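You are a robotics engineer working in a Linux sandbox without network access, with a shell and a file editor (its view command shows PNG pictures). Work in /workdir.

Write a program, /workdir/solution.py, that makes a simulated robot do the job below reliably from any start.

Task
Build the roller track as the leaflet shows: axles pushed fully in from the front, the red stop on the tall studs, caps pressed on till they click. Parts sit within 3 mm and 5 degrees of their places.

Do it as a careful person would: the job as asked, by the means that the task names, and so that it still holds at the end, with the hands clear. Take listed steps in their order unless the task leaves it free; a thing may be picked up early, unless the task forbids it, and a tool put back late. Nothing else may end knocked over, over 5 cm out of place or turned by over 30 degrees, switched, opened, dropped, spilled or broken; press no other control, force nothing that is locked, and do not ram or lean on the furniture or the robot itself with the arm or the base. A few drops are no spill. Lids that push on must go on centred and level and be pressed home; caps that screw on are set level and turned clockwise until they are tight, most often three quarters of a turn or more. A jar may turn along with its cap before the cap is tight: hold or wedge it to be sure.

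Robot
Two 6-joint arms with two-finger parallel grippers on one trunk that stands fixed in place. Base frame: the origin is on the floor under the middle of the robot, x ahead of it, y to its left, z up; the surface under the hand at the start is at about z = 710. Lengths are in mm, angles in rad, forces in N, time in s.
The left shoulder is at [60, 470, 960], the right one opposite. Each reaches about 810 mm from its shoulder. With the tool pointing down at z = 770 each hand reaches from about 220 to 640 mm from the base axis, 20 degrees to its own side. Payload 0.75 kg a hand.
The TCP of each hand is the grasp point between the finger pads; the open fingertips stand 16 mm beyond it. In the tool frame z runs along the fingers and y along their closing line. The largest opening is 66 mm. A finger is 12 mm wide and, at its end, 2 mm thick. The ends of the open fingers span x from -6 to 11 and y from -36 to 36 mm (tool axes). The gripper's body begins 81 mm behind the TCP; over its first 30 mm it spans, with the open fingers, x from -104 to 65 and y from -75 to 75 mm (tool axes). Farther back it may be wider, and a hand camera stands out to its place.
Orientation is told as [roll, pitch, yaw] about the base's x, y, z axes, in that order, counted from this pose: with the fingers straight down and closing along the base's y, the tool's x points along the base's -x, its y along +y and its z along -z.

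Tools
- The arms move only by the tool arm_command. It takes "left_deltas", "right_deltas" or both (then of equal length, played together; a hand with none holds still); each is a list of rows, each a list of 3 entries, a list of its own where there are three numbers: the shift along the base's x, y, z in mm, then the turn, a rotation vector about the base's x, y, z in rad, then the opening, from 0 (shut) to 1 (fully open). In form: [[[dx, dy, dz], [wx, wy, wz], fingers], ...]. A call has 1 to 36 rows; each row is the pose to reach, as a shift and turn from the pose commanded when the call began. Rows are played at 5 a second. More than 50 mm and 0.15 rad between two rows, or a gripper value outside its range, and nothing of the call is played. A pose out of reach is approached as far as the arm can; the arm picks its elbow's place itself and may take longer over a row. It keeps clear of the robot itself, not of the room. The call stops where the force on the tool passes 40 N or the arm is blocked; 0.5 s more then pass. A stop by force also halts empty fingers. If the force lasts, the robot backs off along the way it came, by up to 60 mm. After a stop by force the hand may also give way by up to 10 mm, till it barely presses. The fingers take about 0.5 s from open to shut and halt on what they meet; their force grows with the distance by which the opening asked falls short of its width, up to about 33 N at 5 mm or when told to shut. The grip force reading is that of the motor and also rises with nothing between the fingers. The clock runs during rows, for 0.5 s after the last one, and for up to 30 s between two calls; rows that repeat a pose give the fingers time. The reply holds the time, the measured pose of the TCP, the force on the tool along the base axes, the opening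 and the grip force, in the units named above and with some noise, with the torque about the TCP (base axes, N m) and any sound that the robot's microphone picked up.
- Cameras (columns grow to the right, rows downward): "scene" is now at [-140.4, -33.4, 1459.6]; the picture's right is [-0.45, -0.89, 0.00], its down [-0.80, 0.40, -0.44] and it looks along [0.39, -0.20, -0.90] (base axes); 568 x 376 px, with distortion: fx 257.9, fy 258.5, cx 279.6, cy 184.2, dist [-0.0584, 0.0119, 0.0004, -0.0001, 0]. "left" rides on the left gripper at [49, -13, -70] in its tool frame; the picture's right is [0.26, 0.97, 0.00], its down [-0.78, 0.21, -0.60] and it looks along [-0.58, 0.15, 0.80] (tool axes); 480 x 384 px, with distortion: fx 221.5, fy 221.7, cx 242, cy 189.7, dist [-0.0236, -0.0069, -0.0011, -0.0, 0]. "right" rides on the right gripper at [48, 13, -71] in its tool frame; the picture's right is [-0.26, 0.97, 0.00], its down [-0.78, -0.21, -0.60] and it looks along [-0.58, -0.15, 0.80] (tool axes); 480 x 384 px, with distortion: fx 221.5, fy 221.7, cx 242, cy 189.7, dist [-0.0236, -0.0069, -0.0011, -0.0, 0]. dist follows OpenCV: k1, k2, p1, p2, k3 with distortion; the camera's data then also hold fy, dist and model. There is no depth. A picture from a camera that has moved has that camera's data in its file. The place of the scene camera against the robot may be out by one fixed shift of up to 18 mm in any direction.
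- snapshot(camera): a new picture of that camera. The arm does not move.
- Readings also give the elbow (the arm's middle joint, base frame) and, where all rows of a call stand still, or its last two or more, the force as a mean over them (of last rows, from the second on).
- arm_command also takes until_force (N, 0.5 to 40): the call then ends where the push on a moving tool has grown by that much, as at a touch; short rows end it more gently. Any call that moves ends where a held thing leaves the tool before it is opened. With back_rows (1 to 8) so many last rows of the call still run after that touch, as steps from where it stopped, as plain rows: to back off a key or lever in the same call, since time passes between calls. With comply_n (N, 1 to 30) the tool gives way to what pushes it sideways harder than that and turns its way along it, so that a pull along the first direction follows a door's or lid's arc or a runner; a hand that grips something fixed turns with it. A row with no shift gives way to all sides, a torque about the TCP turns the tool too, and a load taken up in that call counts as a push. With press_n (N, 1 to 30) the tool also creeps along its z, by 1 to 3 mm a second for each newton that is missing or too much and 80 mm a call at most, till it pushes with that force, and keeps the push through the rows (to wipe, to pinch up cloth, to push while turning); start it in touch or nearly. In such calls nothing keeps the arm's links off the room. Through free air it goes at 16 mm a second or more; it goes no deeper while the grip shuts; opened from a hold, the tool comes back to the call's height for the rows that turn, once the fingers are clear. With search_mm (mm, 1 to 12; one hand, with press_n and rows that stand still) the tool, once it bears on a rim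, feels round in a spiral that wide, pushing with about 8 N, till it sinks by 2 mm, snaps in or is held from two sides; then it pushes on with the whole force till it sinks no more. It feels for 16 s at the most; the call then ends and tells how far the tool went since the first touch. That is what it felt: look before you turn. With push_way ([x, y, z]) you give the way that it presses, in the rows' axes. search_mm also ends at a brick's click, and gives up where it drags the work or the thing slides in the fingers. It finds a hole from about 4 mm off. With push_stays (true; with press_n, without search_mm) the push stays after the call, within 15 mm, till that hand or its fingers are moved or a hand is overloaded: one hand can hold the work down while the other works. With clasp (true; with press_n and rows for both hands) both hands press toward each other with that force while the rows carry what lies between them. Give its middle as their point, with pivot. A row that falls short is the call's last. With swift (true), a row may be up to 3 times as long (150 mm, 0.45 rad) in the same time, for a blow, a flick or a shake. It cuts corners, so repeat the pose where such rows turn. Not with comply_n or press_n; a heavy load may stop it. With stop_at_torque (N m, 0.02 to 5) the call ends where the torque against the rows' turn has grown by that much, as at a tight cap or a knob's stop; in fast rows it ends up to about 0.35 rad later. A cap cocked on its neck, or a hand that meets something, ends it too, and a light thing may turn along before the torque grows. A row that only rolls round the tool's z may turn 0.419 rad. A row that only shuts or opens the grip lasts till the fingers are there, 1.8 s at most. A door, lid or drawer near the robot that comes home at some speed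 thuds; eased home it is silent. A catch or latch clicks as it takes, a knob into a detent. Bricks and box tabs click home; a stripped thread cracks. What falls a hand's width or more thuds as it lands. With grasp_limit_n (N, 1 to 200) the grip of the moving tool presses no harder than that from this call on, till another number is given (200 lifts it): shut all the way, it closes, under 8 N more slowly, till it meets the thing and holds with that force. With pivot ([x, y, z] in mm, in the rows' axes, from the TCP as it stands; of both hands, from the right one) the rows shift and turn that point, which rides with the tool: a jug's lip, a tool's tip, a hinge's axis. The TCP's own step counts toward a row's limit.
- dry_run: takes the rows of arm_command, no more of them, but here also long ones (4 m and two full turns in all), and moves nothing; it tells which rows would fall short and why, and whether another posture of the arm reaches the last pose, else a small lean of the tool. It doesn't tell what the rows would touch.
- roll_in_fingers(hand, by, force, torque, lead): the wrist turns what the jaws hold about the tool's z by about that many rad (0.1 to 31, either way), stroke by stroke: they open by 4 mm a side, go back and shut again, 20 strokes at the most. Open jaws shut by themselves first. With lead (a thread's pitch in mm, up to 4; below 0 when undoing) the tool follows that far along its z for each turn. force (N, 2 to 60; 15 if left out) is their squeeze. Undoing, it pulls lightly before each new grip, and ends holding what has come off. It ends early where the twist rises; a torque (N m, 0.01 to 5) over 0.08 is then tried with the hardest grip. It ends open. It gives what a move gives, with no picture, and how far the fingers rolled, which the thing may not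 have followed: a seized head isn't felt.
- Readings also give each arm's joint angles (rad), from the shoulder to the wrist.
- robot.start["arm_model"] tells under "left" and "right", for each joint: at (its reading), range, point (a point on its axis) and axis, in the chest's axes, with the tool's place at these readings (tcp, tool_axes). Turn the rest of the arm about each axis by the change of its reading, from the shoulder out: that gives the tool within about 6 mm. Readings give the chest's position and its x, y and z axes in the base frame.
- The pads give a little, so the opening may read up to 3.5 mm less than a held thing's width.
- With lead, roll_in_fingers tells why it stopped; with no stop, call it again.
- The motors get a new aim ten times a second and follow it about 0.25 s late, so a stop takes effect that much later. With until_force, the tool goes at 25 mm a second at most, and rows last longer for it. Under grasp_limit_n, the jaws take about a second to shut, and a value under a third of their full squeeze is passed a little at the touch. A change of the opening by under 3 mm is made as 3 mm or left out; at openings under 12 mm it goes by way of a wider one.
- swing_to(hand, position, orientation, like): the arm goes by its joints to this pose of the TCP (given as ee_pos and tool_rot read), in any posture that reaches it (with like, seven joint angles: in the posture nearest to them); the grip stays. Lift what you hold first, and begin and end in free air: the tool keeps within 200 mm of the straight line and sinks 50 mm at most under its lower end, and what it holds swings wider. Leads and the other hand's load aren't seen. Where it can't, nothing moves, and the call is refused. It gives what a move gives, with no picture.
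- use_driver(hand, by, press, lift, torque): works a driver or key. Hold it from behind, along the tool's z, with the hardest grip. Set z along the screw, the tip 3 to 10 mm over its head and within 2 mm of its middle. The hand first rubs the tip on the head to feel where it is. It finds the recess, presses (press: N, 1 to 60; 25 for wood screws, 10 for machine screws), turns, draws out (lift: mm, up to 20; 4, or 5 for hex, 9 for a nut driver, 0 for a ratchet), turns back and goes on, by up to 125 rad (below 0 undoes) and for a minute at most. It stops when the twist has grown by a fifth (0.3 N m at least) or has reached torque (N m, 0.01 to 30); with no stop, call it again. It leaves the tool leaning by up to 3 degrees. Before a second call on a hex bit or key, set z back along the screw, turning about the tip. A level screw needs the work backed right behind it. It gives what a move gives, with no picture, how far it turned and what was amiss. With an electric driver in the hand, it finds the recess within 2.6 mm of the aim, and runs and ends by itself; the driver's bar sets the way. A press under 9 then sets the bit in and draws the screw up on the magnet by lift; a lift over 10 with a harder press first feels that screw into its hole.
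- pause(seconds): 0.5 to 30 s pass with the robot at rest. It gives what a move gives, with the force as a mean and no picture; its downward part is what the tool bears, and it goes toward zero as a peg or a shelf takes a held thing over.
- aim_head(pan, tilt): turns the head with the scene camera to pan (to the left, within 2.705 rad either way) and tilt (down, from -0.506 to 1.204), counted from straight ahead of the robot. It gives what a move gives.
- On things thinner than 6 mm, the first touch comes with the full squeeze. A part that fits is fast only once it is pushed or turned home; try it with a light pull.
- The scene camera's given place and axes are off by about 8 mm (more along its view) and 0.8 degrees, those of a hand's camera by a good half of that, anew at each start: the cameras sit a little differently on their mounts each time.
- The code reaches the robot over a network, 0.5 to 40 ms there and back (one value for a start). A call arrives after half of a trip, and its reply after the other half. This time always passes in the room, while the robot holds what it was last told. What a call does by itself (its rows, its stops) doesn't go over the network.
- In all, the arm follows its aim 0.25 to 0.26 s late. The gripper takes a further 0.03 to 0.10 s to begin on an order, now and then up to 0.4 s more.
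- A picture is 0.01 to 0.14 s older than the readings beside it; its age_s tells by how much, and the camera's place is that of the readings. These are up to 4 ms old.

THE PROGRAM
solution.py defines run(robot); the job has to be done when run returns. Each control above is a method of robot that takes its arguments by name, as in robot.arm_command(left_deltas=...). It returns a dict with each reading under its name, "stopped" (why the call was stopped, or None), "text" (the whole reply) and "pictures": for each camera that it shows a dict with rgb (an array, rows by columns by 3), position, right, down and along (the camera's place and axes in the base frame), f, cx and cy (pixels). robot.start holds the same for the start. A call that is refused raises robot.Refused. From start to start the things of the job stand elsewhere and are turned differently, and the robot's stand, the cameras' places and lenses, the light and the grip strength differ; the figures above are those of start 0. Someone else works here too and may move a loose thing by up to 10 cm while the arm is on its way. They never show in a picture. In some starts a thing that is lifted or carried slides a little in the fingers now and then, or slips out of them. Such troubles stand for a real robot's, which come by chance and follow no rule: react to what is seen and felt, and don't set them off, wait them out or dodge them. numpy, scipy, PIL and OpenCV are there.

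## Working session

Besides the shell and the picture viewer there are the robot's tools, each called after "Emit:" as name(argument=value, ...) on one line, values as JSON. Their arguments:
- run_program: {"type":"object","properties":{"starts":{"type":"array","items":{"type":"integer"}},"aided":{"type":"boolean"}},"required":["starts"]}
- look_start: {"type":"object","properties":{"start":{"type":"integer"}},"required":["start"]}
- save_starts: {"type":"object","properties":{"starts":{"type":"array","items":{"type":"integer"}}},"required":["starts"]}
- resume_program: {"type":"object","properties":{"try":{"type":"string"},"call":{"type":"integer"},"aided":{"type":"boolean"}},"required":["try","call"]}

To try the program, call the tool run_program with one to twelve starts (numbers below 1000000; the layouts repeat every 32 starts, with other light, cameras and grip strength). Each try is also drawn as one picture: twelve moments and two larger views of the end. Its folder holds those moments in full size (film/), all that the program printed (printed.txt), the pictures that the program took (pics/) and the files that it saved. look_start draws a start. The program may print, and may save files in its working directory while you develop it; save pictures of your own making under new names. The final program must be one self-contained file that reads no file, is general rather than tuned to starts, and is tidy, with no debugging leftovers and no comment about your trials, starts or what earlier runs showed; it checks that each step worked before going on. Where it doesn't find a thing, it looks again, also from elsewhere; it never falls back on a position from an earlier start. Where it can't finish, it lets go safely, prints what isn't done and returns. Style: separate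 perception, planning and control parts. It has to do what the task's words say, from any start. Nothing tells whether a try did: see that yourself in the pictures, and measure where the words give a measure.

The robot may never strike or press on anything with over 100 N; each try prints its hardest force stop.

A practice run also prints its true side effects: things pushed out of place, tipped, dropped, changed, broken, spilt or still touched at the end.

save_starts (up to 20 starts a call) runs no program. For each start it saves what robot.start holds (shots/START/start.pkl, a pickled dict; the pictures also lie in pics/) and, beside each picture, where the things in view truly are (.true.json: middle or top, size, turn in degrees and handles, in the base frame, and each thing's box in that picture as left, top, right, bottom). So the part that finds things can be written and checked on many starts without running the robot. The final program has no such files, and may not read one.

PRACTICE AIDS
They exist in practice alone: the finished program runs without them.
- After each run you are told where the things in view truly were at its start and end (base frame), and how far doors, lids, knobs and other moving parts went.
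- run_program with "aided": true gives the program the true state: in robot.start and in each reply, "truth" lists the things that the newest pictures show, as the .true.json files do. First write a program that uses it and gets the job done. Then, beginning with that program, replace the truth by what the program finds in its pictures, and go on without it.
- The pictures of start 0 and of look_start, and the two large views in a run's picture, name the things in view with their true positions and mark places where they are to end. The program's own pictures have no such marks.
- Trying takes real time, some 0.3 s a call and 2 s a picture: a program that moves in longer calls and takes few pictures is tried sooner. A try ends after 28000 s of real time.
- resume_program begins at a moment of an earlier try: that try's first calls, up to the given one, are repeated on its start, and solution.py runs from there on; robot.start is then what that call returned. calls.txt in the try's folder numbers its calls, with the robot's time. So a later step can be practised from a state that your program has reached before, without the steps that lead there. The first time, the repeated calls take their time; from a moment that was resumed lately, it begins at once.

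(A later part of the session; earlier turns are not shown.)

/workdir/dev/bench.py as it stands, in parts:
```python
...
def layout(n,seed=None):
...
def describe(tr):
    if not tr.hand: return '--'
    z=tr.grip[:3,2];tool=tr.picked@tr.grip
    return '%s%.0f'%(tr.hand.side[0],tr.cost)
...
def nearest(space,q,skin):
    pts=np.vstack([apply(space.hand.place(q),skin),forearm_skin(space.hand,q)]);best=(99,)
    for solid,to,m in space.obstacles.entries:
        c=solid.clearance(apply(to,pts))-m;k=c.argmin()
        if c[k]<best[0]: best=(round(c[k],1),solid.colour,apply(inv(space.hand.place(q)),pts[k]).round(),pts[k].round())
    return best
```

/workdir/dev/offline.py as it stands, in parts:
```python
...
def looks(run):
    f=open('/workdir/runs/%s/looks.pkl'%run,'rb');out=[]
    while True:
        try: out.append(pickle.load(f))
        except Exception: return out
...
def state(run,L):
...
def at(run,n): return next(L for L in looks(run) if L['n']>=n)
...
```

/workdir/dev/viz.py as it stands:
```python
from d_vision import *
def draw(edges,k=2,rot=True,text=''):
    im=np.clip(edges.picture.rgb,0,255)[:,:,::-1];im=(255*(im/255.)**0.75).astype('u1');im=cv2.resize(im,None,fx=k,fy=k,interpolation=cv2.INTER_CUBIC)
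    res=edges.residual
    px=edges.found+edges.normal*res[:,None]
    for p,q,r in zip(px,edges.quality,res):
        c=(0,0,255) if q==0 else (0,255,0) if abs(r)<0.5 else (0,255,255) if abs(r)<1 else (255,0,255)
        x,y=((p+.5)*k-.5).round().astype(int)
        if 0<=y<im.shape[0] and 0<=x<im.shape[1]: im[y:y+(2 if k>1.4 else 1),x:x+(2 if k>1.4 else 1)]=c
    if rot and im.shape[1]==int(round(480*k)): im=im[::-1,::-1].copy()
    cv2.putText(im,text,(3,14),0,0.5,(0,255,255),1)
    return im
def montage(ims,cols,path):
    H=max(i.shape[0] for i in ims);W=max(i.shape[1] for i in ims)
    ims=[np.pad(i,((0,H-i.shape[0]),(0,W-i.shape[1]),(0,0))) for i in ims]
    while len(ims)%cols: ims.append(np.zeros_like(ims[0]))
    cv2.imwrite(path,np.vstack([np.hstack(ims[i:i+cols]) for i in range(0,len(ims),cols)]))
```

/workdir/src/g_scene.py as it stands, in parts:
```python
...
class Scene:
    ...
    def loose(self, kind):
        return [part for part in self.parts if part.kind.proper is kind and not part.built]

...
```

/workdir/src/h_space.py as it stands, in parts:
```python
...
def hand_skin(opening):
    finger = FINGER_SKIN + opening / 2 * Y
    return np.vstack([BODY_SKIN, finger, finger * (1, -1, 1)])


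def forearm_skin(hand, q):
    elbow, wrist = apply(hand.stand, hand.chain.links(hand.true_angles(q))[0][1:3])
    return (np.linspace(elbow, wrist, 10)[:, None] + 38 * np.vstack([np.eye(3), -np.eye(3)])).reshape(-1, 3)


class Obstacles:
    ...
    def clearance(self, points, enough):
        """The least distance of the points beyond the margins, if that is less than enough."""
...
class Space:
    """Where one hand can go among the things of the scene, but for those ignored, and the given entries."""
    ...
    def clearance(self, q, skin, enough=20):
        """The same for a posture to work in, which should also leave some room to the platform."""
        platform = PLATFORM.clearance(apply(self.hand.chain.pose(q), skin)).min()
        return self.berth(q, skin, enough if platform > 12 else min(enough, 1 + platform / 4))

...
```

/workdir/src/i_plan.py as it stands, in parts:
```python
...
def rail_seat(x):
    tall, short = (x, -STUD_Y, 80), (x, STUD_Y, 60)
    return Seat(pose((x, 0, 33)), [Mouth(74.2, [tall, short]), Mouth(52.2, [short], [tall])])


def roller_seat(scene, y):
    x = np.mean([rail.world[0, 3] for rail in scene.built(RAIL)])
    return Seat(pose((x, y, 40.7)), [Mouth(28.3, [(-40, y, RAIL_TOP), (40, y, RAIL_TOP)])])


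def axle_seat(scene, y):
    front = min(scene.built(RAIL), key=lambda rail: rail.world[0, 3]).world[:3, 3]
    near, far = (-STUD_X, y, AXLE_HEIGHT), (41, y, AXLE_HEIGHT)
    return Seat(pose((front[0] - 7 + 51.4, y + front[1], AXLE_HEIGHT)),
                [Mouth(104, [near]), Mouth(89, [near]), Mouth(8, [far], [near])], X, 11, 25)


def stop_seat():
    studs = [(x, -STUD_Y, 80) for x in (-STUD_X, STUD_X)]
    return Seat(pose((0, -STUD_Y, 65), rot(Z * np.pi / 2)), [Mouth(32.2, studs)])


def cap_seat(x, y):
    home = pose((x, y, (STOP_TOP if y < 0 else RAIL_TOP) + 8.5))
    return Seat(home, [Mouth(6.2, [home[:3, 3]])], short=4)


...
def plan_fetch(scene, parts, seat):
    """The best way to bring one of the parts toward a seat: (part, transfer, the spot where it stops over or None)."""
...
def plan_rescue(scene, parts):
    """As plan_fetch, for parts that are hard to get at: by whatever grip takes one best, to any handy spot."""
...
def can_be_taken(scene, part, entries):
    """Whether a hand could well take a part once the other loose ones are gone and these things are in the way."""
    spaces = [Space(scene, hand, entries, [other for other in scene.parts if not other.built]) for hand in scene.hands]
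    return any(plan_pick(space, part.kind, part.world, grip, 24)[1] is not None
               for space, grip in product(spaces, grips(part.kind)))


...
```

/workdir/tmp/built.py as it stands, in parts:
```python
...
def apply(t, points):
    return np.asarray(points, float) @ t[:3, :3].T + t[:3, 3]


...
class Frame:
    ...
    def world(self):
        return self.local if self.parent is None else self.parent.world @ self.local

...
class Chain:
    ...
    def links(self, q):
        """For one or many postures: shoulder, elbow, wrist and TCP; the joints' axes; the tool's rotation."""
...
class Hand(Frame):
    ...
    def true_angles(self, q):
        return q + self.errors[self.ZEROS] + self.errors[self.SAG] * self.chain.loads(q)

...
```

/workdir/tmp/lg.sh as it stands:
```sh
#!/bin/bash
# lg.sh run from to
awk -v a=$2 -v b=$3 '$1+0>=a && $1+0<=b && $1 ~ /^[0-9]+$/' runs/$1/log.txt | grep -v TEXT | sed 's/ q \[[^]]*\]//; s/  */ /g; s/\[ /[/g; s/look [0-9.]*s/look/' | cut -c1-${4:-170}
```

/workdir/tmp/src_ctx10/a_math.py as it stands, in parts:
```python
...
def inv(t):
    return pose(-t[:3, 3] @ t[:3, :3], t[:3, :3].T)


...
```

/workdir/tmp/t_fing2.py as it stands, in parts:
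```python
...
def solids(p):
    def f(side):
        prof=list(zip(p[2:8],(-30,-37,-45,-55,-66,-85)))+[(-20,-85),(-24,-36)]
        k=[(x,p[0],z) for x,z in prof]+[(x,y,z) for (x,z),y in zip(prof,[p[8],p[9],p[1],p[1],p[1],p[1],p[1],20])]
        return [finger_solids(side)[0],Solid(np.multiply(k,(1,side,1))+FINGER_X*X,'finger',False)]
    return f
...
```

```bash
cd /workdir; cat src/i_plan.py; cat src/h_space.py
```

```text
from h_space import *

LEANS = either_way(15, 25, 35, 45) * DEG
# How much wider than a part the fingers are when they reach for it and when they let go of it.
REACH_PLAY, RELEASE_PLAY = 12, 7
# How far back a hand stands before it takes a part from the other one, and after it has given one.
STAND_OFF = 90
# How steeply a camera looks down, in degrees.
FROM_ABOVE, FROM_THE_SIDE, ANY_HEIGHT = (55, 70), (15, 28), (20, 35, 50, 70)


def tool_turn(kind, side, lean):
    """How the tool is turned in a part's frame: closing across it, one way round or the other, and leaning along it."""
    return rot(kind.closing * lean) @ basis(np.cross(side * kind.closing, -Z), side * kind.closing)


def grips(kind, fine=False):
    """The poses, in a part's frame, in which the tool can hold it; the fine choice adds more, and higher ones."""
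    twists, rises, leans = (0,), (0,), LEANS
    if fine and kind is CAP:
        twists, rises, leans = np.array([0, 7, 14]) * DEG, (0, 3), np.arange(-50, 51, 5) * DEG
    elif fine and kind.proper is STOP:
        rises = (0, 4, 7)
    for point, side, lean, twist, rise in product(kind.grips, (1,) if kind is CAP else (1, -1), leans, twists, rises):
        r = rot(Z * twist) @ tool_turn(kind, side, lean)
        yield pose(point + rise * Z - r @ (FINGER_X, 0, FINGER_END - kind.depth), r)


def spins(kind, t):
    """The poses that are the same as this one but for a turn about a round part's axis."""
    if kind.axis is None:
        return [t]
    if kind is CAP:
        return [t @ pose(r=rot(Z * angle)) for angle in np.arange(0, 360, 20) * DEG]
    level = basis(t[:3, 0], np.cross(Z, t[:3, 0]))
    return [pose(t[:3, 3], level @ rot(X * angle)) for angle in LEANS]


def as_picked(kind, t, fine=False):
    """The poses in which a part lying at t may come to be in the fingers, each with a cost.

    The fingers can tip a bar, and with the fine choice also push it aside as they shut.
    """
    if kind.axis is not None:
        return [(spun, 0) for spun in spins(kind, t)]
    skews, shifts = ((0, 8, 14, 20), (0, 4)) if fine else ((0, 4, 8, 14), (0,))
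    return [(t @ pose(sign * shift * X, rot(sign * skew * DEG * Y)), skew / 2.5 + shift)
            for sign, skew, shift in product((1, -1), skews, shifts) if sign > 0 or skew or shift]


def as_placed(kind, t):
    """The poses that do for a part that is to be at t."""
    return [(spun, 0) for end in kind.ends for spun in spins(kind, t @ end)]


def strain(kind, grip):
    """The cost of holding a bar off its middle."""
    return (apply(grip, (FINGER_X, 0, 8))[1] * (kind.solids[0].high - kind.solids[0].low).prod() / 2e6) ** 2


def sweep(q, other):
    """The cost of swinging a held part far round between two postures."""
    return 0 if other is None else 1.5 * (np.maximum(np.abs(q - other) - 1.3, 0) ** 2).sum()


def cheapest(space, options, grip, skin, shifts, bound=np.inf, other=None):
    """Of the (pose, cost) options for a part, the best for the arm at all the shifts; gives (cost, pose).

    The part is carried from there to the other posture, or back, if one is given.
    """
    ranked, best = [], (bound, None)
    for t, cost in options:
        postures = list(takewhile(lambda q: q is not None, (space.posture(shifted(t @ grip, s)) for s in shifts)))
        if len(postures) == len(shifts):
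            cost += space.whim() + max(map(space.effort, postures)) + sweep(postures[0], other)
            ranked.append((cost, t, postures))
    for cost, t, postures in sorted(ranked, key=lambda entry: entry[0]):
        if cost >= best[0]:
            break
        clearance = min(space.clearance(q, skin, 4) for q in postures)
        cost += (4 - clearance) ** 2 / 2 + 25 * max(1 - clearance, 0)
        if clearance > -2 and cost < best[0]:
            best = (cost, t)
    return best


# A narrow opening that a part meets so far before its seat, at these points, while it is held at the pivots.
Mouth = namedtuple("Mouth", "before points pivots", defaults=[[]])


class Seat:
    """Where a part belongs, the mouths that it passes, in their order, and the way that it comes.

    It is let go so far short of its home, and counts as set once it is within the slack of that.
    Where it binds in the hand within the glide of that, it is left to slide down by itself.
    """

    def __init__(self, home, mouths=(), way=-Z, short=0, slack=3):
        self.home, self.mouths, self.way, self.short, self.slack = home, mouths, way, short, slack
        self.bore = home if way is X else None
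        self.pose = shifted(home, -short * way)
        self.stroke = (mouths[0].before if mouths else 5) + 14
        self.glide = max(9, mouths[-1].before - 20) if mouths else 6

    def best(self, space, kind, grip, bound=np.inf, start=None):
        return cheapest(space, as_placed(kind, self.pose), grip, hand_skin(kind.width + RELEASE_PLAY),
                        [0 * self.way, -self.stroke * self.way], bound, start)

    def lag(self, part):
        """How far a part on its way into the seat is from where it is let go; infinite if it is elsewhere."""
        offsets = min((part.keys - apply(t, part.kind.keys) for t, _ in as_placed(part.kind, self.pose)), key=norm)
        lag, aside = lag_and_aside(offsets, self.way)
        return lag if aside < (6 if self.bore is None else 15) and -self.short - 6 < lag < self.stroke else np.inf


def lag_and_aside(offsets, way):
    """How far the offsets go against the way, and how far across it, at the most."""
    return (offsets @ -way).max(), np.linalg.norm(np.cross(offsets, way), axis=1).max()


def rail_seat(x):
    tall, short = (x, -STUD_Y, 80), (x, STUD_Y, 60)
    return Seat(pose((x, 0, 33)), [Mouth(74.2, [tall, short]), Mouth(52.2, [short], [tall])])


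def roller_seat(scene, y):
    x = np.mean([rail.world[0, 3] for rail in scene.built(RAIL)])
    return Seat(pose((x, y, 40.7)), [Mouth(28.3, [(-40, y, RAIL_TOP), (40, y, RAIL_TOP)])])


def axle_seat(scene, y):
    front = min(scene.built(RAIL), key=lambda rail: rail.world[0, 3]).world[:3, 3]
    near, far = (-STUD_X, y, AXLE_HEIGHT), (41, y, AXLE_HEIGHT)
    return Seat(pose((front[0] - 7 + 51.4, y + front[1], AXLE_HEIGHT)),
                [Mouth(104, [near]), Mouth(89, [near]), Mouth(8, [far], [near])], X, 11, 25)


def stop_seat():
    studs = [(x, -STUD_Y, 80) for x in (-STUD_X, STUD_X)]
    return Seat(pose((0, -STUD_Y, 65), rot(Z * np.pi / 2)), [Mouth(32.2, studs)])


def cap_seat(x, y):
    home = pose((x, y, (STOP_TOP if y < 0 else RAIL_TOP) + 8.5))
    return Seat(home, [Mouth(6.2, [home[:3, 3]])], short=4)


def spots(scene, kind):
    """The places where a part can be put down for a while."""
    if kind is ROLLER:
        seats = [Seat(t) for t in RUNNERS] + [roller_seat(scene, y) for y in SLOTS[3:]]
        return [seat for seat in seats if scene.vacant(kind, [seat.pose])]
    if kind.proper is RAIL:
        poses = level_poses(list(product((-112, -160), (0, -45, 45), (0,))), [0])
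    else:
        yaws = {STOP: (0, np.pi / 2), AXLE: (0, np.pi / 2, -np.pi / 2)}.get(kind.proper, (0,))
        places = [(-135, y, 0) for y in (0, 60, -60, 120, -120)]
        poses = level_poses(places + ([(100, -120, 0), (100, -175, 0)] if kind is CAP else []), yaws)
    return [Seat(t) for t in scene.vacant(kind, poses @ kind.rest)]


Transfer = namedtuple("Transfer", "cost hand picked grip")


def plan_pick(space, kind, lying, grip, bound, end=None, fine=False):
    """The cost of taking a part that lies at a pose with this grip, and the part's pose as it is taken."""
    closing = np.vstack([hand_skin(kind.width + REACH_PLAY), hand_skin(kind.width)])
    options = [(t, cost + strain(kind, grip)) for t, cost in as_picked(kind, lying, fine)]
    options = [option for option in options if option[1] < bound]
    return cheapest(space, options, grip, closing, [0 * Z, 25 * Z], bound, end)


def plan_transfer(scene, part, lying, seat, bound):
    """The best hand and grip to take a part that lies at a pose to a seat; with no hand if there is none."""
    best = Transfer(bound, None, None, None)
    for hand in scene.hands[::-1]:
        space = Space(scene, hand, (), [part])
        for grip in grips(part.kind):
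            cost, placed = seat.best(space, part.kind, grip, best.cost)
            if placed is not None:
                more, picked = plan_pick(space, part.kind, lying, grip, best.cost - cost, hand.posture(placed @ grip))
                if picked is not None:
                    best = Transfer(cost + more, hand, picked, grip)
    return best


def plan_fetch(scene, parts, seat):
    """The best way to bring one of the parts toward a seat: (part, transfer, the spot where it stops over or None)."""
    best, bound = None, 45
    for part in parts:
        if (direct := plan_transfer(scene, part, part.world, seat, bound)).hand:
            best, bound = (part, direct, None), direct.cost
    for spot in spots(scene, parts[0].kind) if bound > 16 else ():
        if norm((spot.pose - seat.pose)[:3, 3]) > 20:
            second = plan_transfer(scene, parts[0], spot.pose, seat, bound - 3)
            for part in parts if second.hand else ():
                if (first := plan_transfer(scene, part, part.world, spot, bound - 2 - second.cost)).hand:
                    best, bound = (part, first, spot), first.cost + second.cost + 1
    return best


def best_picks(scene, parts, margin):
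    """Each (part, space, transfer) that takes one of the parts, by any grip, within a margin of the best one."""
    picks, bound = [], 130
    for part, hand in product(parts, scene.hands):
        space = Space(scene, hand, (), [part])
        for grip in grips(part.kind, True):
            cost, picked = plan_pick(space, part.kind, part.world, grip, bound, fine=True)
            if picked is not None:
                picks.append((part, space, Transfer(cost, hand, picked, grip)))
                bound = min(bound, cost + margin)
    return sorted(picks, key=lambda pick: pick[2].cost)


def plan_rescue(scene, parts):
    """As plan_fetch, for parts that are hard to get at: by whatever grip takes one best, to any handy spot."""
    for part, space, transfer in best_picks(scene, parts, 15):
        start = transfer.hand.posture(transfer.picked @ transfer.grip)
        costs = [(spot.best(space, part.kind, transfer.grip, 45, start)[0], spot) for spot in spots(scene, part.kind)]
        cost, spot = min(costs, key=lambda entry: entry[0], default=(45, None))
        if cost < 45:
            return part, transfer, spot
    return None


# A bar is held out at the air pose, and taken with a grip in the frame that the turn gives it.
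HandOver = namedtuple("HandOver", "cost air turn grip")


def takings(scene, part, hand, seat):
    """The grips in which a hand may take over a toppled bar, with the cost of going on to the seat or to a spot."""
    kind, space, options = part.kind.righted, Space(scene, hand, (), [part]), []
    goals = [(seat, 0)] + [(spot, 12) for spot in spots(scene, kind)[:3]]
    for grip in grips(kind):
        cost = 0 if kind.righted else min(goal.best(space, kind, grip, 45)[0] + extra for goal, extra in goals)
        if cost < 45:
            options += [HandOver(cost + strain(kind, grip), None, end @ QUARTER_ROLL, grip) for end in part.kind.ends]
    return sorted(options, key=lambda option: option.cost)


def meetings(stand, left, right):
    """Poses before the robot for a bar that both tools hold, at these poses in its frame, each from its own side."""
    turn = basis(Y, -Z) @ basis(right[:3, 2] - left[:3, 2], right[:3, 2] + left[:3, 2]).T
    return [stand @ pose((x, 0, z), rot(Z * yaw * DEG) @ rot(-Y * pitch * DEG) @ turn)
            for x, z, pitch, yaw in product((370, 440), (900, 950), (0, 25, 50), (0, 25, -25))]


def plan_hand_over(scene, part, giver, grip, options, bound=90):
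    """The best of the options for the other hand to take a toppled bar out of this grip; None if none will do."""
    kind, taker, best = part.kind, scene.partner(giver), None
    fingers = [(solid, grip @ pose(side * (kind.width + RELEASE_PLAY) / 2 * Y), 0)
               for side in (-1, 1) for solid in finger_solids(side)]
    holding = Obstacles(fingers + [(solid, grip, 10) for solid in giver.solids])
    skins = np.vstack([hand_skin(kind.width), apply(inv(grip), kind.skin)]), hand_skin(WIDEST)
    reaching = np.vstack([hand_skin(kind.righted.width + REACH_PLAY), hand_skin(WIDEST) - 28 * Z])
    spaces, tried = [Space(scene, hand, (), [part]) for hand in (giver, taker)], 0
    for option in takewhile(lambda option: option.cost < bound and tried < 6, options):
        tool = option.turn @ option.grip
        if (room := holding.clearance(apply(tool, reaching), 10)) < 5:
            continue
        tried += 1
        for air in meetings(giver.stand, *((grip, tool) if giver.side == "left" else (tool, grip))):
            uses = [(space, space.posture(air @ t @ pose(-back * Z)), skin)
                    for space, t, skin in zip(spaces, (grip, tool), skins) for back in (0, STAND_OFF)]
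            if all(q is not None for _, q, _ in uses):
                cost = option.cost + (10 - room) + sum(space.effort(q) for space, q, _ in uses) / 4 + scene.whim()
                if cost < bound and all(space.clearance(q, skin, 25) >= 25 for space, q, skin in uses):
                    best, bound = option._replace(cost=cost, air=air), cost
    return best


def plan_righting(scene, parts, seat, bound=200):
    """The best way to pick up one of these toppled bars for a hand-over, as (part, transfer); None if there is none."""
    best, options = None, {}
    for part, _, transfer in best_picks(scene, parts, 20)[:40]:
        if transfer.cost + 5 < bound:
            if (key := (part, transfer.hand)) not in options:
                options[key] = takings(scene, part, scene.partner(transfer.hand), seat)
            if plan := plan_hand_over(scene, part, transfer.hand, transfer.grip, options[key], bound - transfer.cost):
                best, bound = (part, transfer), transfer.cost + plan.cost
    return best


def can_be_taken(scene, part, entries):
    """Whether a hand could well take a part once the other loose ones are gone and these things are in the way."""
    spaces = [Space(scene, hand, entries, [other for other in scene.parts if not other.built]) for hand in scene.hands]
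    return any(plan_pick(space, part.kind, part.world, grip, 24)[1] is not None
               for space, grip in product(spaces, grips(part.kind)))


def plan_press(scene, part, home, point, way, stroke):
    """The best hand, and its pose at the end, for shut fingertips to push a point of a part along the way home.

    The point and the way are in the part's frame.
    """
    best, shifts = (np.inf, None, None), np.linspace(0, -stroke * home[:3, :3] @ way, 3)
    for hand, side, lean in product(scene.hands, (1, -1), LEANS):
        r = tool_turn(part.kind, side, lean)
        if r[:, 2] @ way > 0.25:
            corner = (FINGER_X + np.clip(25 * r[:, 0] @ way, -4.9, 4.9), 0, FINGER_END)
            grip = pose(point - r @ corner, r)
            cost, t = cheapest(Space(scene, hand, (), [part]), as_picked(part.kind, home), grip, hand_skin(0), shifts,
                               best[0])
            if t is not None:
                best = (cost, hand, t @ grip)
    return best[1:]


def views(space, target, distances, elevations, across=0 * X):
    """Each (cost, posture) in which the hand's camera has the target just clear of its fingertips, the best first.

    It is to look across the given direction rather than along it.
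    """
    hand, found = space.hand, []
    sight = hand.camera.local[:3, :3] @ unit((0, -0.2, 1))
    for azimuth, elevation, roll in product(np.arange(0, 360, 22.5) * DEG, np.array(elevations) * DEG, (0, -0.7, 0.7)):
        way = rot(Z * azimuth) @ rot(Y * elevation) @ X
        r = rot(way * roll) @ basis(way, np.cross(Z, way)) @ basis(sight, Y).T
        for distance in distances:
            q = space.posture(pose(target - distance * way - r @ hand.camera.local[:3, 3], r))
            if q is not None:
                found.append((distance / 25 + space.effort(q) / 4 + 20 * (way @ across) ** 2, q))
    return sorted(found, key=lambda entry: entry[0])


def plan_showing(space, other, part, t):
    """The posture that holds a part at a pose, but shifted along y till the other hand's camera can come close."""
    shoulder, skin = apply(other.stand, other.chain.shoulder), hand_skin(part.kind.width)
    skin, tool, best = np.vstack([skin, apply(part.local, part.kind.skin)]), t @ inv(part.local), None
    for shift in np.outer(np.arange(0, 240, 20), Y * np.sign(shoulder[1])):
        tip, q = apply(t, part.kind.keys[0]) + shift, space.posture(shifted(tool, shift))
        if q is not None and abs(tip[1]) < 130 and sweep(q, best) < 1 and space.clearance(q, skin, 4) > 1:
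            best = q
            if norm((tip - shoulder)[:2]) < 660:
                break
    return best


def plan_view(scene, space, part, others, elevations, count=14):
    """The postures from which a free hand's camera, with those of the others, tells most of a part's keys."""
    hand, keys, skin = space.hand, part.keys, hand_skin(WIDEST)
    now, opening, chosen = hand.q, hand.opening, []
    stay = [(0, now)] if elevations is ANY_HEIGHT else []
    for _, q in stay + views(space, keys[0], (150, 190, 240, 300, 380, 480), elevations):
        eye, needed = apply(hand.place(q), hand.camera.local[:3, 3]), 18 if chosen else 12
        if all(norm(eye - other) > 70 for other, _ in chosen) and space.clearance(q, skin, 18) >= needed:
            chosen.append((eye, q))
            if len(chosen) == count:
                break
    doubts = []
    for _, q in chosen:
        hand.set(q, WIDEST)
        doubts.append(scene.doubt(part, [hand, *others]) * (0.8 if q is now else 1) * (1 + scene.whim() / 10))
    hand.set(now, opening)
    return [chosen[k][1] for k in np.argsort(doubts)]
from g_scene import *

BODY_SKIN = np.vstack([solid.shell(4, 14) for solid in hand_solids() + [camera_solid()]])
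FINGER_SKIN = np.vstack([solid.skin(spacing) for solid, spacing in zip(finger_solids(1), (4, 10))])
# The robot's own platform, in the base frame, with the distance that the arms keep from it.
PLATFORM = box((-300, 183), (-700, 700), (600, 848), "other")
ARM_MARGIN = 35
FULL_STRETCH = 603


def hand_skin(opening):
    finger = FINGER_SKIN + opening / 2 * Y
    return np.vstack([BODY_SKIN, finger, finger * (1, -1, 1)])


def forearm_skin(hand, q):
    elbow, wrist = apply(hand.stand, hand.chain.links(hand.true_angles(q))[0][1:3])
    return (np.linspace(elbow, wrist, 10)[:, None] + 38 * np.vstack([np.eye(3), -np.eye(3)])).reshape(-1, 3)


class Obstacles:
    """Solids to be kept clear of, each given with its pose and a margin."""

    def __init__(self, entries):
        self.entries = [(solid, inv(t), margin) for solid, t, margin in entries]
        self.low = np.array([apply(t, solid.corners).min(0) - margin for solid, t, margin in entries])
        self.high = np.array([apply(t, solid.corners).max(0) + margin for solid, t, margin in entries])

    def clearance(self, points, enough):
        """The least distance of the points beyond the margins, if that is less than enough."""
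        near = (self.low < points.max(0) + enough) & (self.high > points.min(0) - enough)
        for k in np.flatnonzero(near.all(1)):
            close = points[((points > self.low[k] - enough) & (points < self.high[k] + enough)).all(1)]
            if len(close):
                solid, to_solid, margin = self.entries[k]
                enough = min(enough, solid.clearance(apply(to_solid, close)).min() - margin)
                if enough < -2:
                    break
        return enough


def arm_entries(hand):
    entries = [(solid, body.world, ARM_MARGIN) for body in hand.bodies for solid in body.solids]
    return entries + [(Solid(forearm_skin(hand, hand.q), "other", False), np.eye(4), ARM_MARGIN)]


class Space:
    """Where one hand can go among the things of the scene, but for those ignored, and the given entries."""

    def __init__(self, scene, hand, entries=(), ignored=()):
        bodies = [scene.kit, scene.room] + [p for p in scene.parts if p not in ignored and p.parent is not hand]
        tottery = [part for part in scene.loose(RAIL) if part.kind is not FLAT_RAIL]
        things = [(solid, body.world, 4 * (body in tottery)) for body in bodies for solid in body.solids
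                  if solid.colour != "hole"]
        self.hand, self.whim = hand, scene.whim
        self.obstacles = Obstacles(things + [(PLATFORM, hand.stand, -12), *entries])

    def leeway(self, q):
        """How far the joints are from their limits, at the least."""
        return ((q[:, None] - self.hand.chain.limits) * (1, -1)).min()

    def posture(self, tool):
        """The posture for this pose, if it is clear of the joints' limits and of a straight elbow or wrist."""
        q = self.hand.posture(tool)
        if q is None or self.leeway(q) < 0 or self.stretch(q) > FULL_STRETCH or abs(q[3]) > 1.9 or abs(q[4]) < 0.15:
            return None
        return q

    def stretch(self, q):
        corners = self.hand.chain.links(q)[0]
        return norm(corners[2] - corners[0])

    def effort(self, q):
        """How awkward a posture is: stretched, leaning, twisted, near a limit, or with a nearly straight wrist."""
        tilt, stretch = np.arccos(np.clip(-self.hand.chain.links(q)[2][2, 2], -1, 1)), self.stretch(q)
        terms = [(stretch - 480) / 40, (stretch - 585) / 3, tilt / (25 * DEG), abs(q[5]) / 2.5, (abs(q[5]) - 2.8) * 20,
                 (0.1 - self.leeway(q)) * 40, (0.4 - abs(q[4])) * 12]
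        return (np.maximum(terms, 0) ** 2).sum()

    def berth(self, q, skin, enough):
        """How far the arm is from all obstacles in this posture, with skin as the points that go with the tool."""
        points = np.vstack([apply(self.hand.place(q), skin), forearm_skin(self.hand, q)])
        return self.obstacles.clearance(points, enough)

    def clearance(self, q, skin, enough=20):
        """The same for a posture to work in, which should also leave some room to the platform."""
        platform = PLATFORM.clearance(apply(self.hand.chain.pose(q), skin)).min()
        return self.berth(q, skin, enough if platform > 12 else min(enough, 1 + platform / 4))

    def withdrawn(self, q, up, back):
        """The posture with the tool higher, and nearer to the shoulder."""
        tool = self.hand.place(q)
        way = unit((apply(self.hand.stand, self.hand.chain.shoulder) - tool[:3, 3]) * (1, 1, 0))
        return self.posture(shifted(tool, up * Z + back * way))

    def between(self, a, b, mm, rad):
        """Postures on the line from a to b, so close that the tool moves about so far from one to the next."""
        poses = [self.hand.chain.pose(q) for q in np.linspace(a, b, 5)]
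        steps = [gap(t, before) for before, t in zip(poses, poses[1:])]
        count = 4 * max(max(norm(step[:3]) / mm, norm(step[3:]) / rad) for step in steps)
        return list(np.linspace(a, b, int(count) + 2)[1:])

    def route(self, goal, skin, margin):
        """The corners of a clear way to the goal posture; None if there is none."""
        start = self.hand.q
        ends = [(q, self.hand.place(q)[:3, 3], self.berth(q, skin, margin) - 1.5) for q in (start, goal)]

        def clear(a, b):
            for q in self.between(a, b, 16, 0.1):
                at = self.hand.place(q)[:3, 3]
                needed = min([margin] + [least + 0.15 * norm(at - end) for _, end, least in ends])
                if self.berth(q, skin, margin) < needed:
                    return False
            return True

        lifts = [(0, 0), (30, 0), (60, 15), (100, 40), (60, 100), (150, 100), (60, -50), (220, 160)]
        firsts, lasts = ([self.withdrawn(q, *lift) if any(lift) else q for lift in lifts] for q in (start, goal))
        firsts = [(k, q) for k, q in enumerate(firsts) if q is not None and (not k or clear(start, q))]
        lasts = [(k, q) for k, q in enumerate(lasts) if q is not None and (not k or clear(q, goal))]
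        pairs = [(a, b) for (_, a), (_, b) in sorted(product(firsts, lasts), key=lambda p: p[0][0] ** 2 + p[1][0] ** 2)]
        for first, last in pairs:
            if clear(first, last):
                return [first, last, goal]
        for (first, last), lift in product(pairs[:9:2], ((70, 0), (50, -80), (140, 60))):
            middle = self.withdrawn((first + last) / 2, *lift)
            if middle is not None and clear(first, middle) and clear(middle, last):
                return [first, middle, last, goal]
        return None
```

```bash
cd /workdir; cat dev/offline.py dev/bench.py | head -120; bash tmp/lg.sh 041_start291 24 40 200
```

```text
import os;os.environ['OFFLINE']='1';os.environ['OPENBLAS_NUM_THREADS']='1'
import sys,pickle,json,glob,time
sys.path[:0]=['/workdir/src','/workdir/dev']
import numpy as np,cv2
from l_job import *
import viz
np.set_printoptions(precision=1,suppress=True,linewidth=220)
import c_model
KIND={n.lower():k for n,k in vars(c_model).items() if isinstance(k,Kind)};NAME={k:n for n,k in KIND.items()}
def files(run):
    return [f for f in sorted(glob.glob('/workdir/runs/%s/pics/*.png'%run),key=lambda f:(int(os.path.basename(f).split('_')[0]),f)) if not os.path.basename(f).startswith('000')]
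def data(f):
    d=json.load(open(f[:-4]+'.json'));d['rgb']=cv2.imread(f)[:,:,::-1];return d
class Fake:
    def __init__(s,run):
        s.run=run;s.start=pickle.load(open('/workdir/runs/%s/start.pkl'%run,'rb'));s.files=files(run);s.at=0
        for f in sorted(glob.glob('/workdir/runs/*_%s/start.pkl'%run.split('_')[1])):
            if 'left' not in s.start['pictures'] and 'left' in (d:=pickle.load(open(f,'rb')))['pictures']: s.start=d
    def snapshot(s,camera):
        f=s.files[s.at];s.at+=1;assert camera in f,(camera,f);return {'pictures':{camera:data(f)}}
def looks(run):
    f=open('/workdir/runs/%s/looks.pkl'%run,'rb');out=[]
    while True:
        try: out.append(pickle.load(f))
        except Exception: return out
_c={}
def state(run,L):
    if run not in _c: _c.clear();r=Fake(run);_c[run]=r,Scene(r)
    r,s=_c[run];r.at=L['shot']
    for h,(e,c,q,o,b,cam,g) in zip(s.hands,L['hands']):
        h.errors,h.cov,h.base,h.gain=e.copy(),c.copy(),b,g;h.camera.local=cam;h.set(q,o)
    s.parts=[]
    for name,local,cov,par,seat in L['parts']:
        p=Part(KIND[name],local,cov);p.built=seat is not None and seat is not False;p.parent=par and s.hands[SIDES.index(par)];s.parts.append(p)
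    return s,[s.hands[SIDES.index(x)] for x in L['sides']]
def replay(run,L):
    s,hands=state(run,L);s.look(hands,L['windows'],L['sliding']);return s
def at(run,n): return next(L for L in looks(run) if L['n']>=n)
def shots(scene,k=1.5,text=''): return [viz.draw(e,k,text=text) for e in scene.fit.edges]
def checkpoint(run,n=10**6):
    import c_model
    r=Fake(run)
    class Un(pickle.Unpickler):
        def persistent_load(s,i): return r if i=='robot' else None if i=='none' else getattr(c_model,i[5:])
    f=[f for f in sorted(glob.glob('/workdir/runs/%s/ck/*.pkl'%run)) if int(f[-8:-4])<=n][-1]
    job,_=Un(open(f,'rb')).load();s=job.scene;s.pictures=[]
    for p in s.parts: p.solids=p.kind.solids;p.firm=getattr(p,'firm',False)
    s.kit.solids,s.room.solids=kit_solids(),room_solids()
    for h in s.hands:
        h.solids=hand_solids()+[camera_solid()]
        for f,k in zip(h.fingers,(-1,1)): f.solids=finger_solids(k)
    return job
"""Scene from the truth of a layout, for planning tests."""
from offline import *
class Still:
    def __init__(s,n): s.start=pickle.load(open('/workdir/shots/%d/start.pkl'%n,'rb'))
def layout(n,seed=None):
    d=json.load(open('/workdir/shots/%d/pics/000_scene.true.json'%n))['things']
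    a=np.array([t['centre'] for t in d if 'axle' in t['name']]);c=np.r_[a[:,0].min()+114,a[:,1].max()+214.5,722]
    job=Job(Still(n));s=job.scene
    for arm in job.arms:
        h=arm.hand;h.base=inv(pose(c))
        if seed is not None: h.errors=np.random.default_rng(seed+len(h.side)).multivariate_normal(h.errors,np.where(np.arange(27)[:,None]<6,0.05,0.7)*h.prior)
        h.set(job.rest_posture(arm),66)
    for t in d:
        for k in (RAIL,STOP):
            if k.name in t['name']: s.parts.append(Part(k,pose((np.array(t['centre'])-c)*(1,1,0),rot(Z*(t['yaw']%180-90)*DEG))@k.rest,spread(1,1)))
    s.parts+=[Part(ROLLER,t,spread(1,1)) for t in RUNNERS]+[Part(AXLE,t,spread(1,1)) for t in SADDLES]
    s.parts+=[Part(CAP,pose((x,y,8.5)),spread(1,1)) for x,y in ((80,176),(80,224),(80,272),(80,320))]
    return job,c
def describe(tr):
    if not tr.hand: return '--'
    z=tr.grip[:3,2];tool=tr.picked@tr.grip
    return '%s%.0f'%(tr.hand.side[0],tr.cost)
def build(job,upto):
    s=job.scene
    todo=[(RAIL,pose((x,0,33))) for x in (48,-48)]+[(ROLLER,pose((0,y,41.7))) for y in SLOTS]+[(AXLE,pose((-3.6,y,42))) for y in SLOTS]+[(STOP,pose((0,-STUD_Y,65),rot(Z*np.pi/2)))]
    for k,t in todo[:upto]: p=s.loose(k)[-1];p.local=t;p.built=True
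def nearest(space,q,skin):
    pts=np.vstack([apply(space.hand.place(q),skin),forearm_skin(space.hand,q)]);best=(99,)
    for solid,to,m in space.obstacles.entries:
        c=solid.clearance(apply(to,pts))-m;k=c.argmin()
        if c[k]<best[0]: best=(round(c[k],1),solid.colour,apply(inv(space.hand.place(q)),pts[k]).round(),pts[k].round())
    return best
 24 48.4 == checkpoint survey; resume call 24 cpu 19
 24 48.4 === step 1 bring_forward []
 24 48.4 forward [80.6 176. 8.4] 12.9 right [100. -175. 8.5]
 26 61.1 move r 50 miss [0.3 1.1 2.8 0.3 -0.3 -0.1] F [-2.9, -2.7, 2.4] w 66.0
 27 61.1 look kit 882/0.81 r [1.5 -2.1 -0.1 0.2 0.1 -0. ]
 27 61.1 target cap 35/1.00 [-0. 0.2 -0.2]
 28 62.4 move r 2 miss [0.3 -0.4 0.2 -0.1 -0. -0. ] F [-7.0, -5.0, 3.5] w 66.0
 29 62.4 look kit 661/0.80 r [-0.5 0.8 0.3 0.1 0. 0.1]
 29 62.4 target cap 37/0.95 [-0.1 0.1 -0.3]
 31 64.6 move r 3 miss [-0.6 4.9 10.6 0.9 -0.2 -0.2] F [-9.1, -4.1, 9.1] w 30.0
 32 64.6 look kit 566/0.82 r [-0.3 -0.1 -0.5 0.1 0.1 -0. ]
 32 64.6 close 42/0.64 [-3.5 2. 14.8]
 33 66.2 STOPPED arm_command stopped in row 3 (right hand): the force on the tool passed its limit at 40 N (the readings are from after the stop); the commanded pose is now the measured one
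 33 66.2 TROUBLE 0 the right arm was stopped: stopped in row 3 (right hand): the force on the tool passed its limit at 40 N (the readings are from after the stop); the commanded pose is now the measur
 34 67.6 move r 3 miss [6.6 5.3 20.9 1.1 -1.9 0.2] F [8.9, 6.1, -2.8] w 30.0
 35 68.9 forward [80.4 176.2 8. ] 16.9 right [100. -175. 8.5]
 37 80.4 move r 45 miss [5.1 2.8 15.6 -1.4 1.4 0.7] F [-6.2, -3.2, 1.9] w 66.0
 39 81.4 look kit 368/0.92 r [1. 0.2 1.2 0.4 -0.2 0.3]
 39 81.4 target cap 20/1.00 [0.2 0.8 -0.2]
 40 82.4 move r 2 miss [1.2 -2.6 -2.2 -0.1 -0.2 0. ] F [-6.0, -3.1, 3.4] w 66.0
```

```bash
cd /workdir; cat > tmp/c1.py <<'E'
from bench import *
run='041_start291'
for n in (27,29,32):
    L=at(run,n);s,hands=state(run,L);h=s.hands[1]
    cap=[p for p in s.parts if p.kind is CAP]
    sp=Space(s,h,(),cap)
    print(n,L['n'],h.q.round(3).tolist(),h.local[:3,3],h.local[:3,2]*100,nearest(sp,h.q,hand_skin(h.opening)))
    print('  lim',h.chain.limits.T.round(2).tolist())
    el=apply(h.stand,h.chain.links(h.true_angles(h.q))[0]);print('  links',el.round().tolist())
    base=apply(inv(h.stand),forearm_skin(h,h.q));print('  forearm low',base[:,2].min(), 'platform',PLATFORM.clearance(base).min())
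E
PYTHONPATH=$PYTHONPATH:tmp:dev python3 tmp/c1.py; grep -n "^3[0-3] \|^ *3[0-3]" runs/041_start291/calls.txt | cut -c1-300
```

```text
27 27 [0.648, 0.913, 1.223, 0.353, 0.347, 2.66] [ 50.4 143.4  63.6] [ 43.6  48.2 -76. ] (np.float64(20.1), 'black', array([-108.,   38.,  -96.]), array([-19.,  11.,  66.]))
  lim [[-3.05, -1.82, 0.03, -3.05, -1.83, -3.05], [3.05, 1.22, 3.11, 3.05, 2.2, 3.05]]
  links [[-463.0, -265.0, 239.0], [-242.0, -104.0, 375.0], [-37.0, 46.0, 216.0], [50.0, 143.0, 64.0]]
  forearm low 898.9732829441633 platform 224.85870964200524
29 29 [0.67, 1.016, 1.096, 0.206, 0.358, 2.845] [ 61.1 156.1  40. ] [ 45.3  45.9 -76.4] (np.float64(3.6), 'black', array([-108.,   14.,  -96.]), array([-30.,  44.,  44.]))
  lim [[-3.05, -1.82, 0.03, -3.05, -1.83, -3.05], [3.05, 1.22, 3.11, 3.05, 2.2, 3.05]]
  links [[-462.0, -265.0, 238.0], [-234.0, -92.0, 346.0], [-30.0, 65.0, 192.0], [61.0, 156.0, 40.0]]
  forearm low 876.8605029022618 platform 206.9266905279378
32 32 [0.677, 1.089, 0.977, 0.197, 0.387, 2.871] [ 70.3 171.1  33.4] [ 45.7  47.4 -75.3] (np.float64(3.5), 'black', array([-108.,   30., -113.]), array([-18.,  39.,  47.]))
  lim [[-3.05, -1.82, 0.03, -3.05, -1.83, -3.05], [3.05, 1.22, 3.11, 3.05, 2.2, 3.05]]
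  links [[-462.0, -266.0, 238.0], [-230.0, -86.0, 325.0], [-22.0, 77.0, 184.0], [70.0, 171.0, 33.0]]
  forearm low 867.6104076462586 platform 193.05937282965138
30:30 63.5 s arm_command
31:31 64.6 s arm_command
32:32 64.7 s snapshot
33:33 66.2 s arm_command
300:300 404.0 s arm_command
301:301 404.1 s snapshot
302:302 404.1 s snapshot
303:303 405.2 s arm_command
304:304 406.6 s arm_command
305:305 407.5 s arm_command
306:306 407.5 s snapshot
307:307 407.6 s snapshot
308:308 414.2 s arm_command
309:309 419.1 s arm_command
310:310 419.1 s snapshot
311:311 420.3 s arm_command
312:312 420.3 s snapshot
313:313 421.4 s arm_command
314:314 422.5 s arm_command
315:315 422.5 s snapshot
316:316 423.6 s arm_command
317:317 423.6 s snapshot
318:318 424.6 s arm_command
319:319 425.8 s arm_command
320:320 425.8 s snapshot
321:321 428.8 s arm_command
322:322 429.7 s arm_command
323:323 430.6 s arm_command
324:324 431.8 s arm_command
325:325 434.9 s arm_command
326:326 434.9 s snapshot
327:327 439.6 s arm_command
328:328 439.6 s snapshot
329:329 444.0 s arm_command
330:330 444.1 s snapshot
331:331 451.8 s arm_command
332:332 451.8 s snapshot
333:333 453.0 s arm_command
334:334 453.0 s snapshot
335:335 454.1 s arm_command
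336:336 455.2 s arm_command
337:337 455.2 s snapshot
338:338 456.1 s arm_command
339:339 456.1 s snapshot
```

```bash
cd /workdir; cat src/b_solids.py | sed -n 1,75p; cat > tmp/c2.py <<'E'
from bench import *
SP=np.array([(x,y,47.1) for x in (-24,24) for y in np.arange(-3,4)*42]+[(x,y,t+STUD_OVERHANG) for x in (-48,48) for y,t in ((STUD_Y,RAIL_TOP),(-STUD_Y,STOP_TOP))])
run='041_start291'
for L in looks(run):
    if not 26<L['n']<50: continue
    s,hands=state(run,L);h=s.hands[1]
    tips=apply(inv(h.local),SP)
    c=np.array([so.clearance(tips) for so in h.solids]);i,k=np.unravel_index(c.argmin(),c.shape)
    print(L['n'],h.local[:3,3],round(c.min(),1),i,SP[k],tips[k])
E
PYTHONPATH=$PYTHONPATH:tmp:dev python3 tmp/c2.py
```

```text
from a_math import *


class Solid:
    """A convex piece of one colour, with points sampled along its edges."""

    def __init__(self, corners, colour, traced=True):
        self.corners = np.array(corners, float)
        self.colour, self.traced = colour, traced
        hull = ConvexHull(self.corners)
        planes, face = np.unique(hull.equations.round(4) + 0.0, axis=0, return_inverse=True)
        self.normals, self.offsets = planes[:, :3], planes[:, 3]
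        self.low, self.high = self.corners.min(0), self.corners.max(0)
        self.centre = (self.low + self.high) / 2
        self.radius = np.linalg.norm(self.corners - self.centre, axis=1).max()
        points, tangents, faces = [], [], []
        for i, j, k in ((i, j, k) for i, near in enumerate(hull.neighbors) for k, j in enumerate(near) if j > i):
            if self.normals[face[i]] @ self.normals[face[j]] > 0.9999:
                continue
            a, b = self.corners[np.delete(hull.simplices[i], k)]
            n = int(norm(b - a) / 1.5) + 1
            points += [a + (b - a) * (s + 0.5) / n for s in range(n)]
            tangents += [unit(b - a)] * n
            faces += [(face[i], face[j])] * n
        self.points, self.tangents, self.faces = np.array(points), np.array(tangents), np.array(faces)
        first, second = self.normals[self.faces[:, 0]], self.normals[self.faces[:, 1]]
        self.outward = first + second
        self.sharp = (first * second).sum(1) < 0.3

    def outline(self, eye):
        """Indices of the edge points seen from the eye, and which of them are creases."""
        facing = (self.normals @ eye + self.offsets > 0)[self.faces]
        crease = facing.all(1) & self.sharp
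        seen = np.flatnonzero((facing[:, 0] != facing[:, 1]) | crease)
        return seen, crease[seen]

    def hit(self, eye, rays):
        """Indices of the unit rays that come near the solid, and the distance to it along each (infinite: a miss)."""
        to_centre = self.centre - eye
        tangent = to_centre @ to_centre - self.radius ** 2
        near = np.flatnonzero(rays @ to_centre > (tangent ** 0.5 if tangent > 0 else -np.inf))
        if not len(near):
            return near, near
        slope = self.normals @ rays[near].T
        t = -(self.normals @ eye + self.offsets)[:, None] / np.where(np.abs(slope) < 1e-9, 1e-9, slope)
        enter, leave = np.where(slope < 0, t, -np.inf).max(0), np.where(slope >= 0, t, np.inf).min(0)
        return near, np.where((enter < leave) & (enter > 0), enter, np.inf)

    def clearance(self, points):
        """How far each point lies outside the solid, at the least; negative inside."""
        beyond = np.linalg.norm(points - np.clip(points, self.low, self.high), axis=1)
        return np.maximum((points @ self.normals.T + self.offsets).max(1), np.where(beyond > 0, beyond, -np.inf))

    def skin(self, spacing):
        """Points spread over the surface."""
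        points = [self.corners]
        for a, b, c in self.corners[ConvexHull(self.corners).simplices]:
            n = int(max(norm(b - a), norm(c - a), norm(c - b)) * 3 / spacing) + 1
            u, v = np.mgrid[0:n + 1, 0:n + 1].reshape(2, -1, 1) / n
            points.append((a + u * (b - a) + v * (c - a))[(u + v)[:, 0] <= 1])
        points = np.vstack(points)
        outermost = points[np.argsort(-np.linalg.norm(points - self.corners.mean(0), axis=1))]
        return outermost[np.unique(outermost // spacing, axis=0, return_index=True)[1]]

    def shell(self, outward, spacing=None):
        """Points about so far outside the surface; some dozens unless their spacing is given."""
        scale = np.maximum(1 + 2 * outward / (self.high - self.low), 0.3)
        return self.centre + (self.skin(spacing or self.radius / 8 + 4) - self.centre) * scale


def box(xs, ys, zs, colour, traced=False):
    return Solid([(x, y, z) for x in xs for y in ys for z in zs], colour, traced)


def turned(axis, profile, centre, colour, traced=True):
27 [ 50.4 143.4  63.6] 28.6 2 [-24.    0.   47.1] [-129.2   41.7  -89.1]
29 [ 61.1 156.1  40. ] 3.6 2 [-24.   42.   47.1] [-103.2   19.7  -96.4]
32 [ 70.3 171.1  33.4] 5.3 2 [-24.   84.   47.1] [-87.5  -5.9 -94.7]
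39 [ 57.3 141.6  63. ] 15.0 3 [-24.   84.   47.1] [ 77.7  28.6 -57.8]
41 [ 66.3 154.1  39.2] 2.4 3 [24.  84.  47.1] [ 51.3  -9.1 -63.6]
44 [ 75.  167.8  24. ] -12.4 3 [24.  84.  47.1] [ 52.1 -10.4 -85.6]
46 [ 78.5 172.2  21.6] -6.4 3 [24.  84.  47.1] [ 53.9  -9.4 -91.6]
49 [ 77.9 172.7  47. ] 6.3 3 [24.  84.  47.1] [ 72.3  -9.6 -73.8]
```

```bash
cd /workdir; cp -r src tmp/src_ctx11; cat tmp/ed.py; ls shots | head -50 | tr '\n' ' '; cat > tmp/p1.py <<'E'
import sys
from bench import *
import i_plan
out={}
def d(plan):
    if not plan: return '--'
    return describe(plan[1])+('*' if plan[2] else '')
for n in map(int,sys.argv[1:]):
    t0=time.time();job,c=layout(n);s=job.scene;row=[]
    rails=[(RAIL.solids[0], rail_seat(x).home, 0) for x in (-STUD_X, STUD_X)]
    for cap in s.loose(CAP):
        if not can_be_taken(s,cap,rails):
            plan=plan_rescue(s,[cap]);row.append('F%d:'%cap.world[1,3]+d(plan))
            if plan: cap.local=plan[2].pose
    def do(kind,seat):
        plan=plan_fetch(s,s.loose(kind),seat) or plan_rescue(s,s.loose(kind));row.append(d(plan))
        p=plan[0] if plan else s.loose(kind)[0];p.local=seat.home;p.built=True;return p
    for x in (48,-48): do(RAIL,rail_seat(x))
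    row.append('|')
    for y in SLOTS: do(ROLLER,roller_seat(s,y))
    row.append('|')
    for y in SLOTS: do(AXLE,axle_seat(s,y))
    row.append('|');do(STOP,stop_seat());row.append('|')
    for y in (-STUD_Y,STUD_Y):
        for x in (48,-48): do(CAP,cap_seat(x,y))
    print(n,c[:2].round(),' '.join(row),round(time.time()-t0),flush=True)
E
(PYTHONPATH=$PYTHONPATH:tmp:dev python3 tmp/p1.py 0 1 2 14 17 3 > tmp/p1a.txt 2>&1 &  PYTHONPATH=$PYTHONPATH:tmp:dev python3 tmp/p1.py 9 19 10 5 12 7 > tmp/p1b.txt 2>&1; wait); cat tmp/p1a.txt tmp/p1b.txt
```

```text
def sub(f,a,b,n=1):
    f='/workdir/src/'+f.removesuffix('.py')+'.py' if '/' not in f else f
    s=open(f).read();assert a in s,(f,a);open(f,'w').write(s.replace(a,b,n))
def between(f,a,b,new):
    f='/workdir/src/'+f.removesuffix('.py')+'.py' if '/' not in f else f
    s=open(f).read();i=s.index(a);j=s.index(b,i) if b else len(s);open(f,'w').write(s[:i]+new+s[j:])
0 1 10 11 12 13 14 15 16 17 18 19 2 20 21 22 23 24 25 26 27 28 29 3 30 31 4 5 6 7 8 9 0 [ 468. -256.] r2 r2 | r0 r3 r6 r6 r8 r15 | r0 r0 r0 r0 r1 r1 | r3 | r6 r8 r12 l11 20
1 [ 418. -104.] r3 r5 | r6 l3* l11 l6 l4 l3 | r3 r3 r3 r4 r6 r10 | r5 | l2* l2* l3 l3 57
2 [ 418. -256.] r2 r5 | r0 r2 r3 r4 r5 r9 | r4 r3 r3 r3 r3 r3 | r1 | r3 r5 r8 l8 27
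14 [ 418. -206.] r2 r5 | r1 r4 r7 r8 r9 l6 | r4 r3 r3 r3 r3 r4 | r2 | r6 r9 l9 l4 28
17 [ 418. -154.] r2 r5 | r3 r7 l0* l12 l7 l6 | r4 r3 r3 r3 r4 r6 | r4 | l2* l1* l6 l5 62
3 [ 518. -206.] F176:r12* r6 r2 | r3 r8 l2* l4* l6* l12* | r0 r0 r0 r0 r0 r1 | r10 | r2 l10* l12* l17 68
9 [ 518. -156.] r8 r3 | r7 l1* l1* l2* l3* l15 | r1 r0 r0 r0 r1 r2 | r15 | l6* l8* l15 l16 70
19 [ 518. -104.] r10 r4 | r13 l0* l0* l5* l11 l10 | r1 r0 r0 r1 r3 r4 | r22 | l5* l6* l9 l10 82
10 [468. -56.] r8 r3 | l5* l5* l9 l5 l4 l3 | r1 r0 r0 r1 r3 r5 | r14 | l1* l1* l3 l4 45
5 [ 468. -106.] r6 r2 | r9 l3* l3* l11 l6 l7 | r1 r0 r0 r0 r1 r3 | r12 | l1* l2* l6 l6 63
12 [ 468. -156.] r4 r2 | r4 r10 l1* l1* l11 l10 | r1 r0 r0 r0 r1 r2 | r7 | l4* l3* l9 l9 64
7 [ 468. -204.] r3 r2 | r2 r5 r11 r12 l2* l16 | r1 r0 r0 r1 r1 r1 | r5 | r15 l6* l13 l13 43
```

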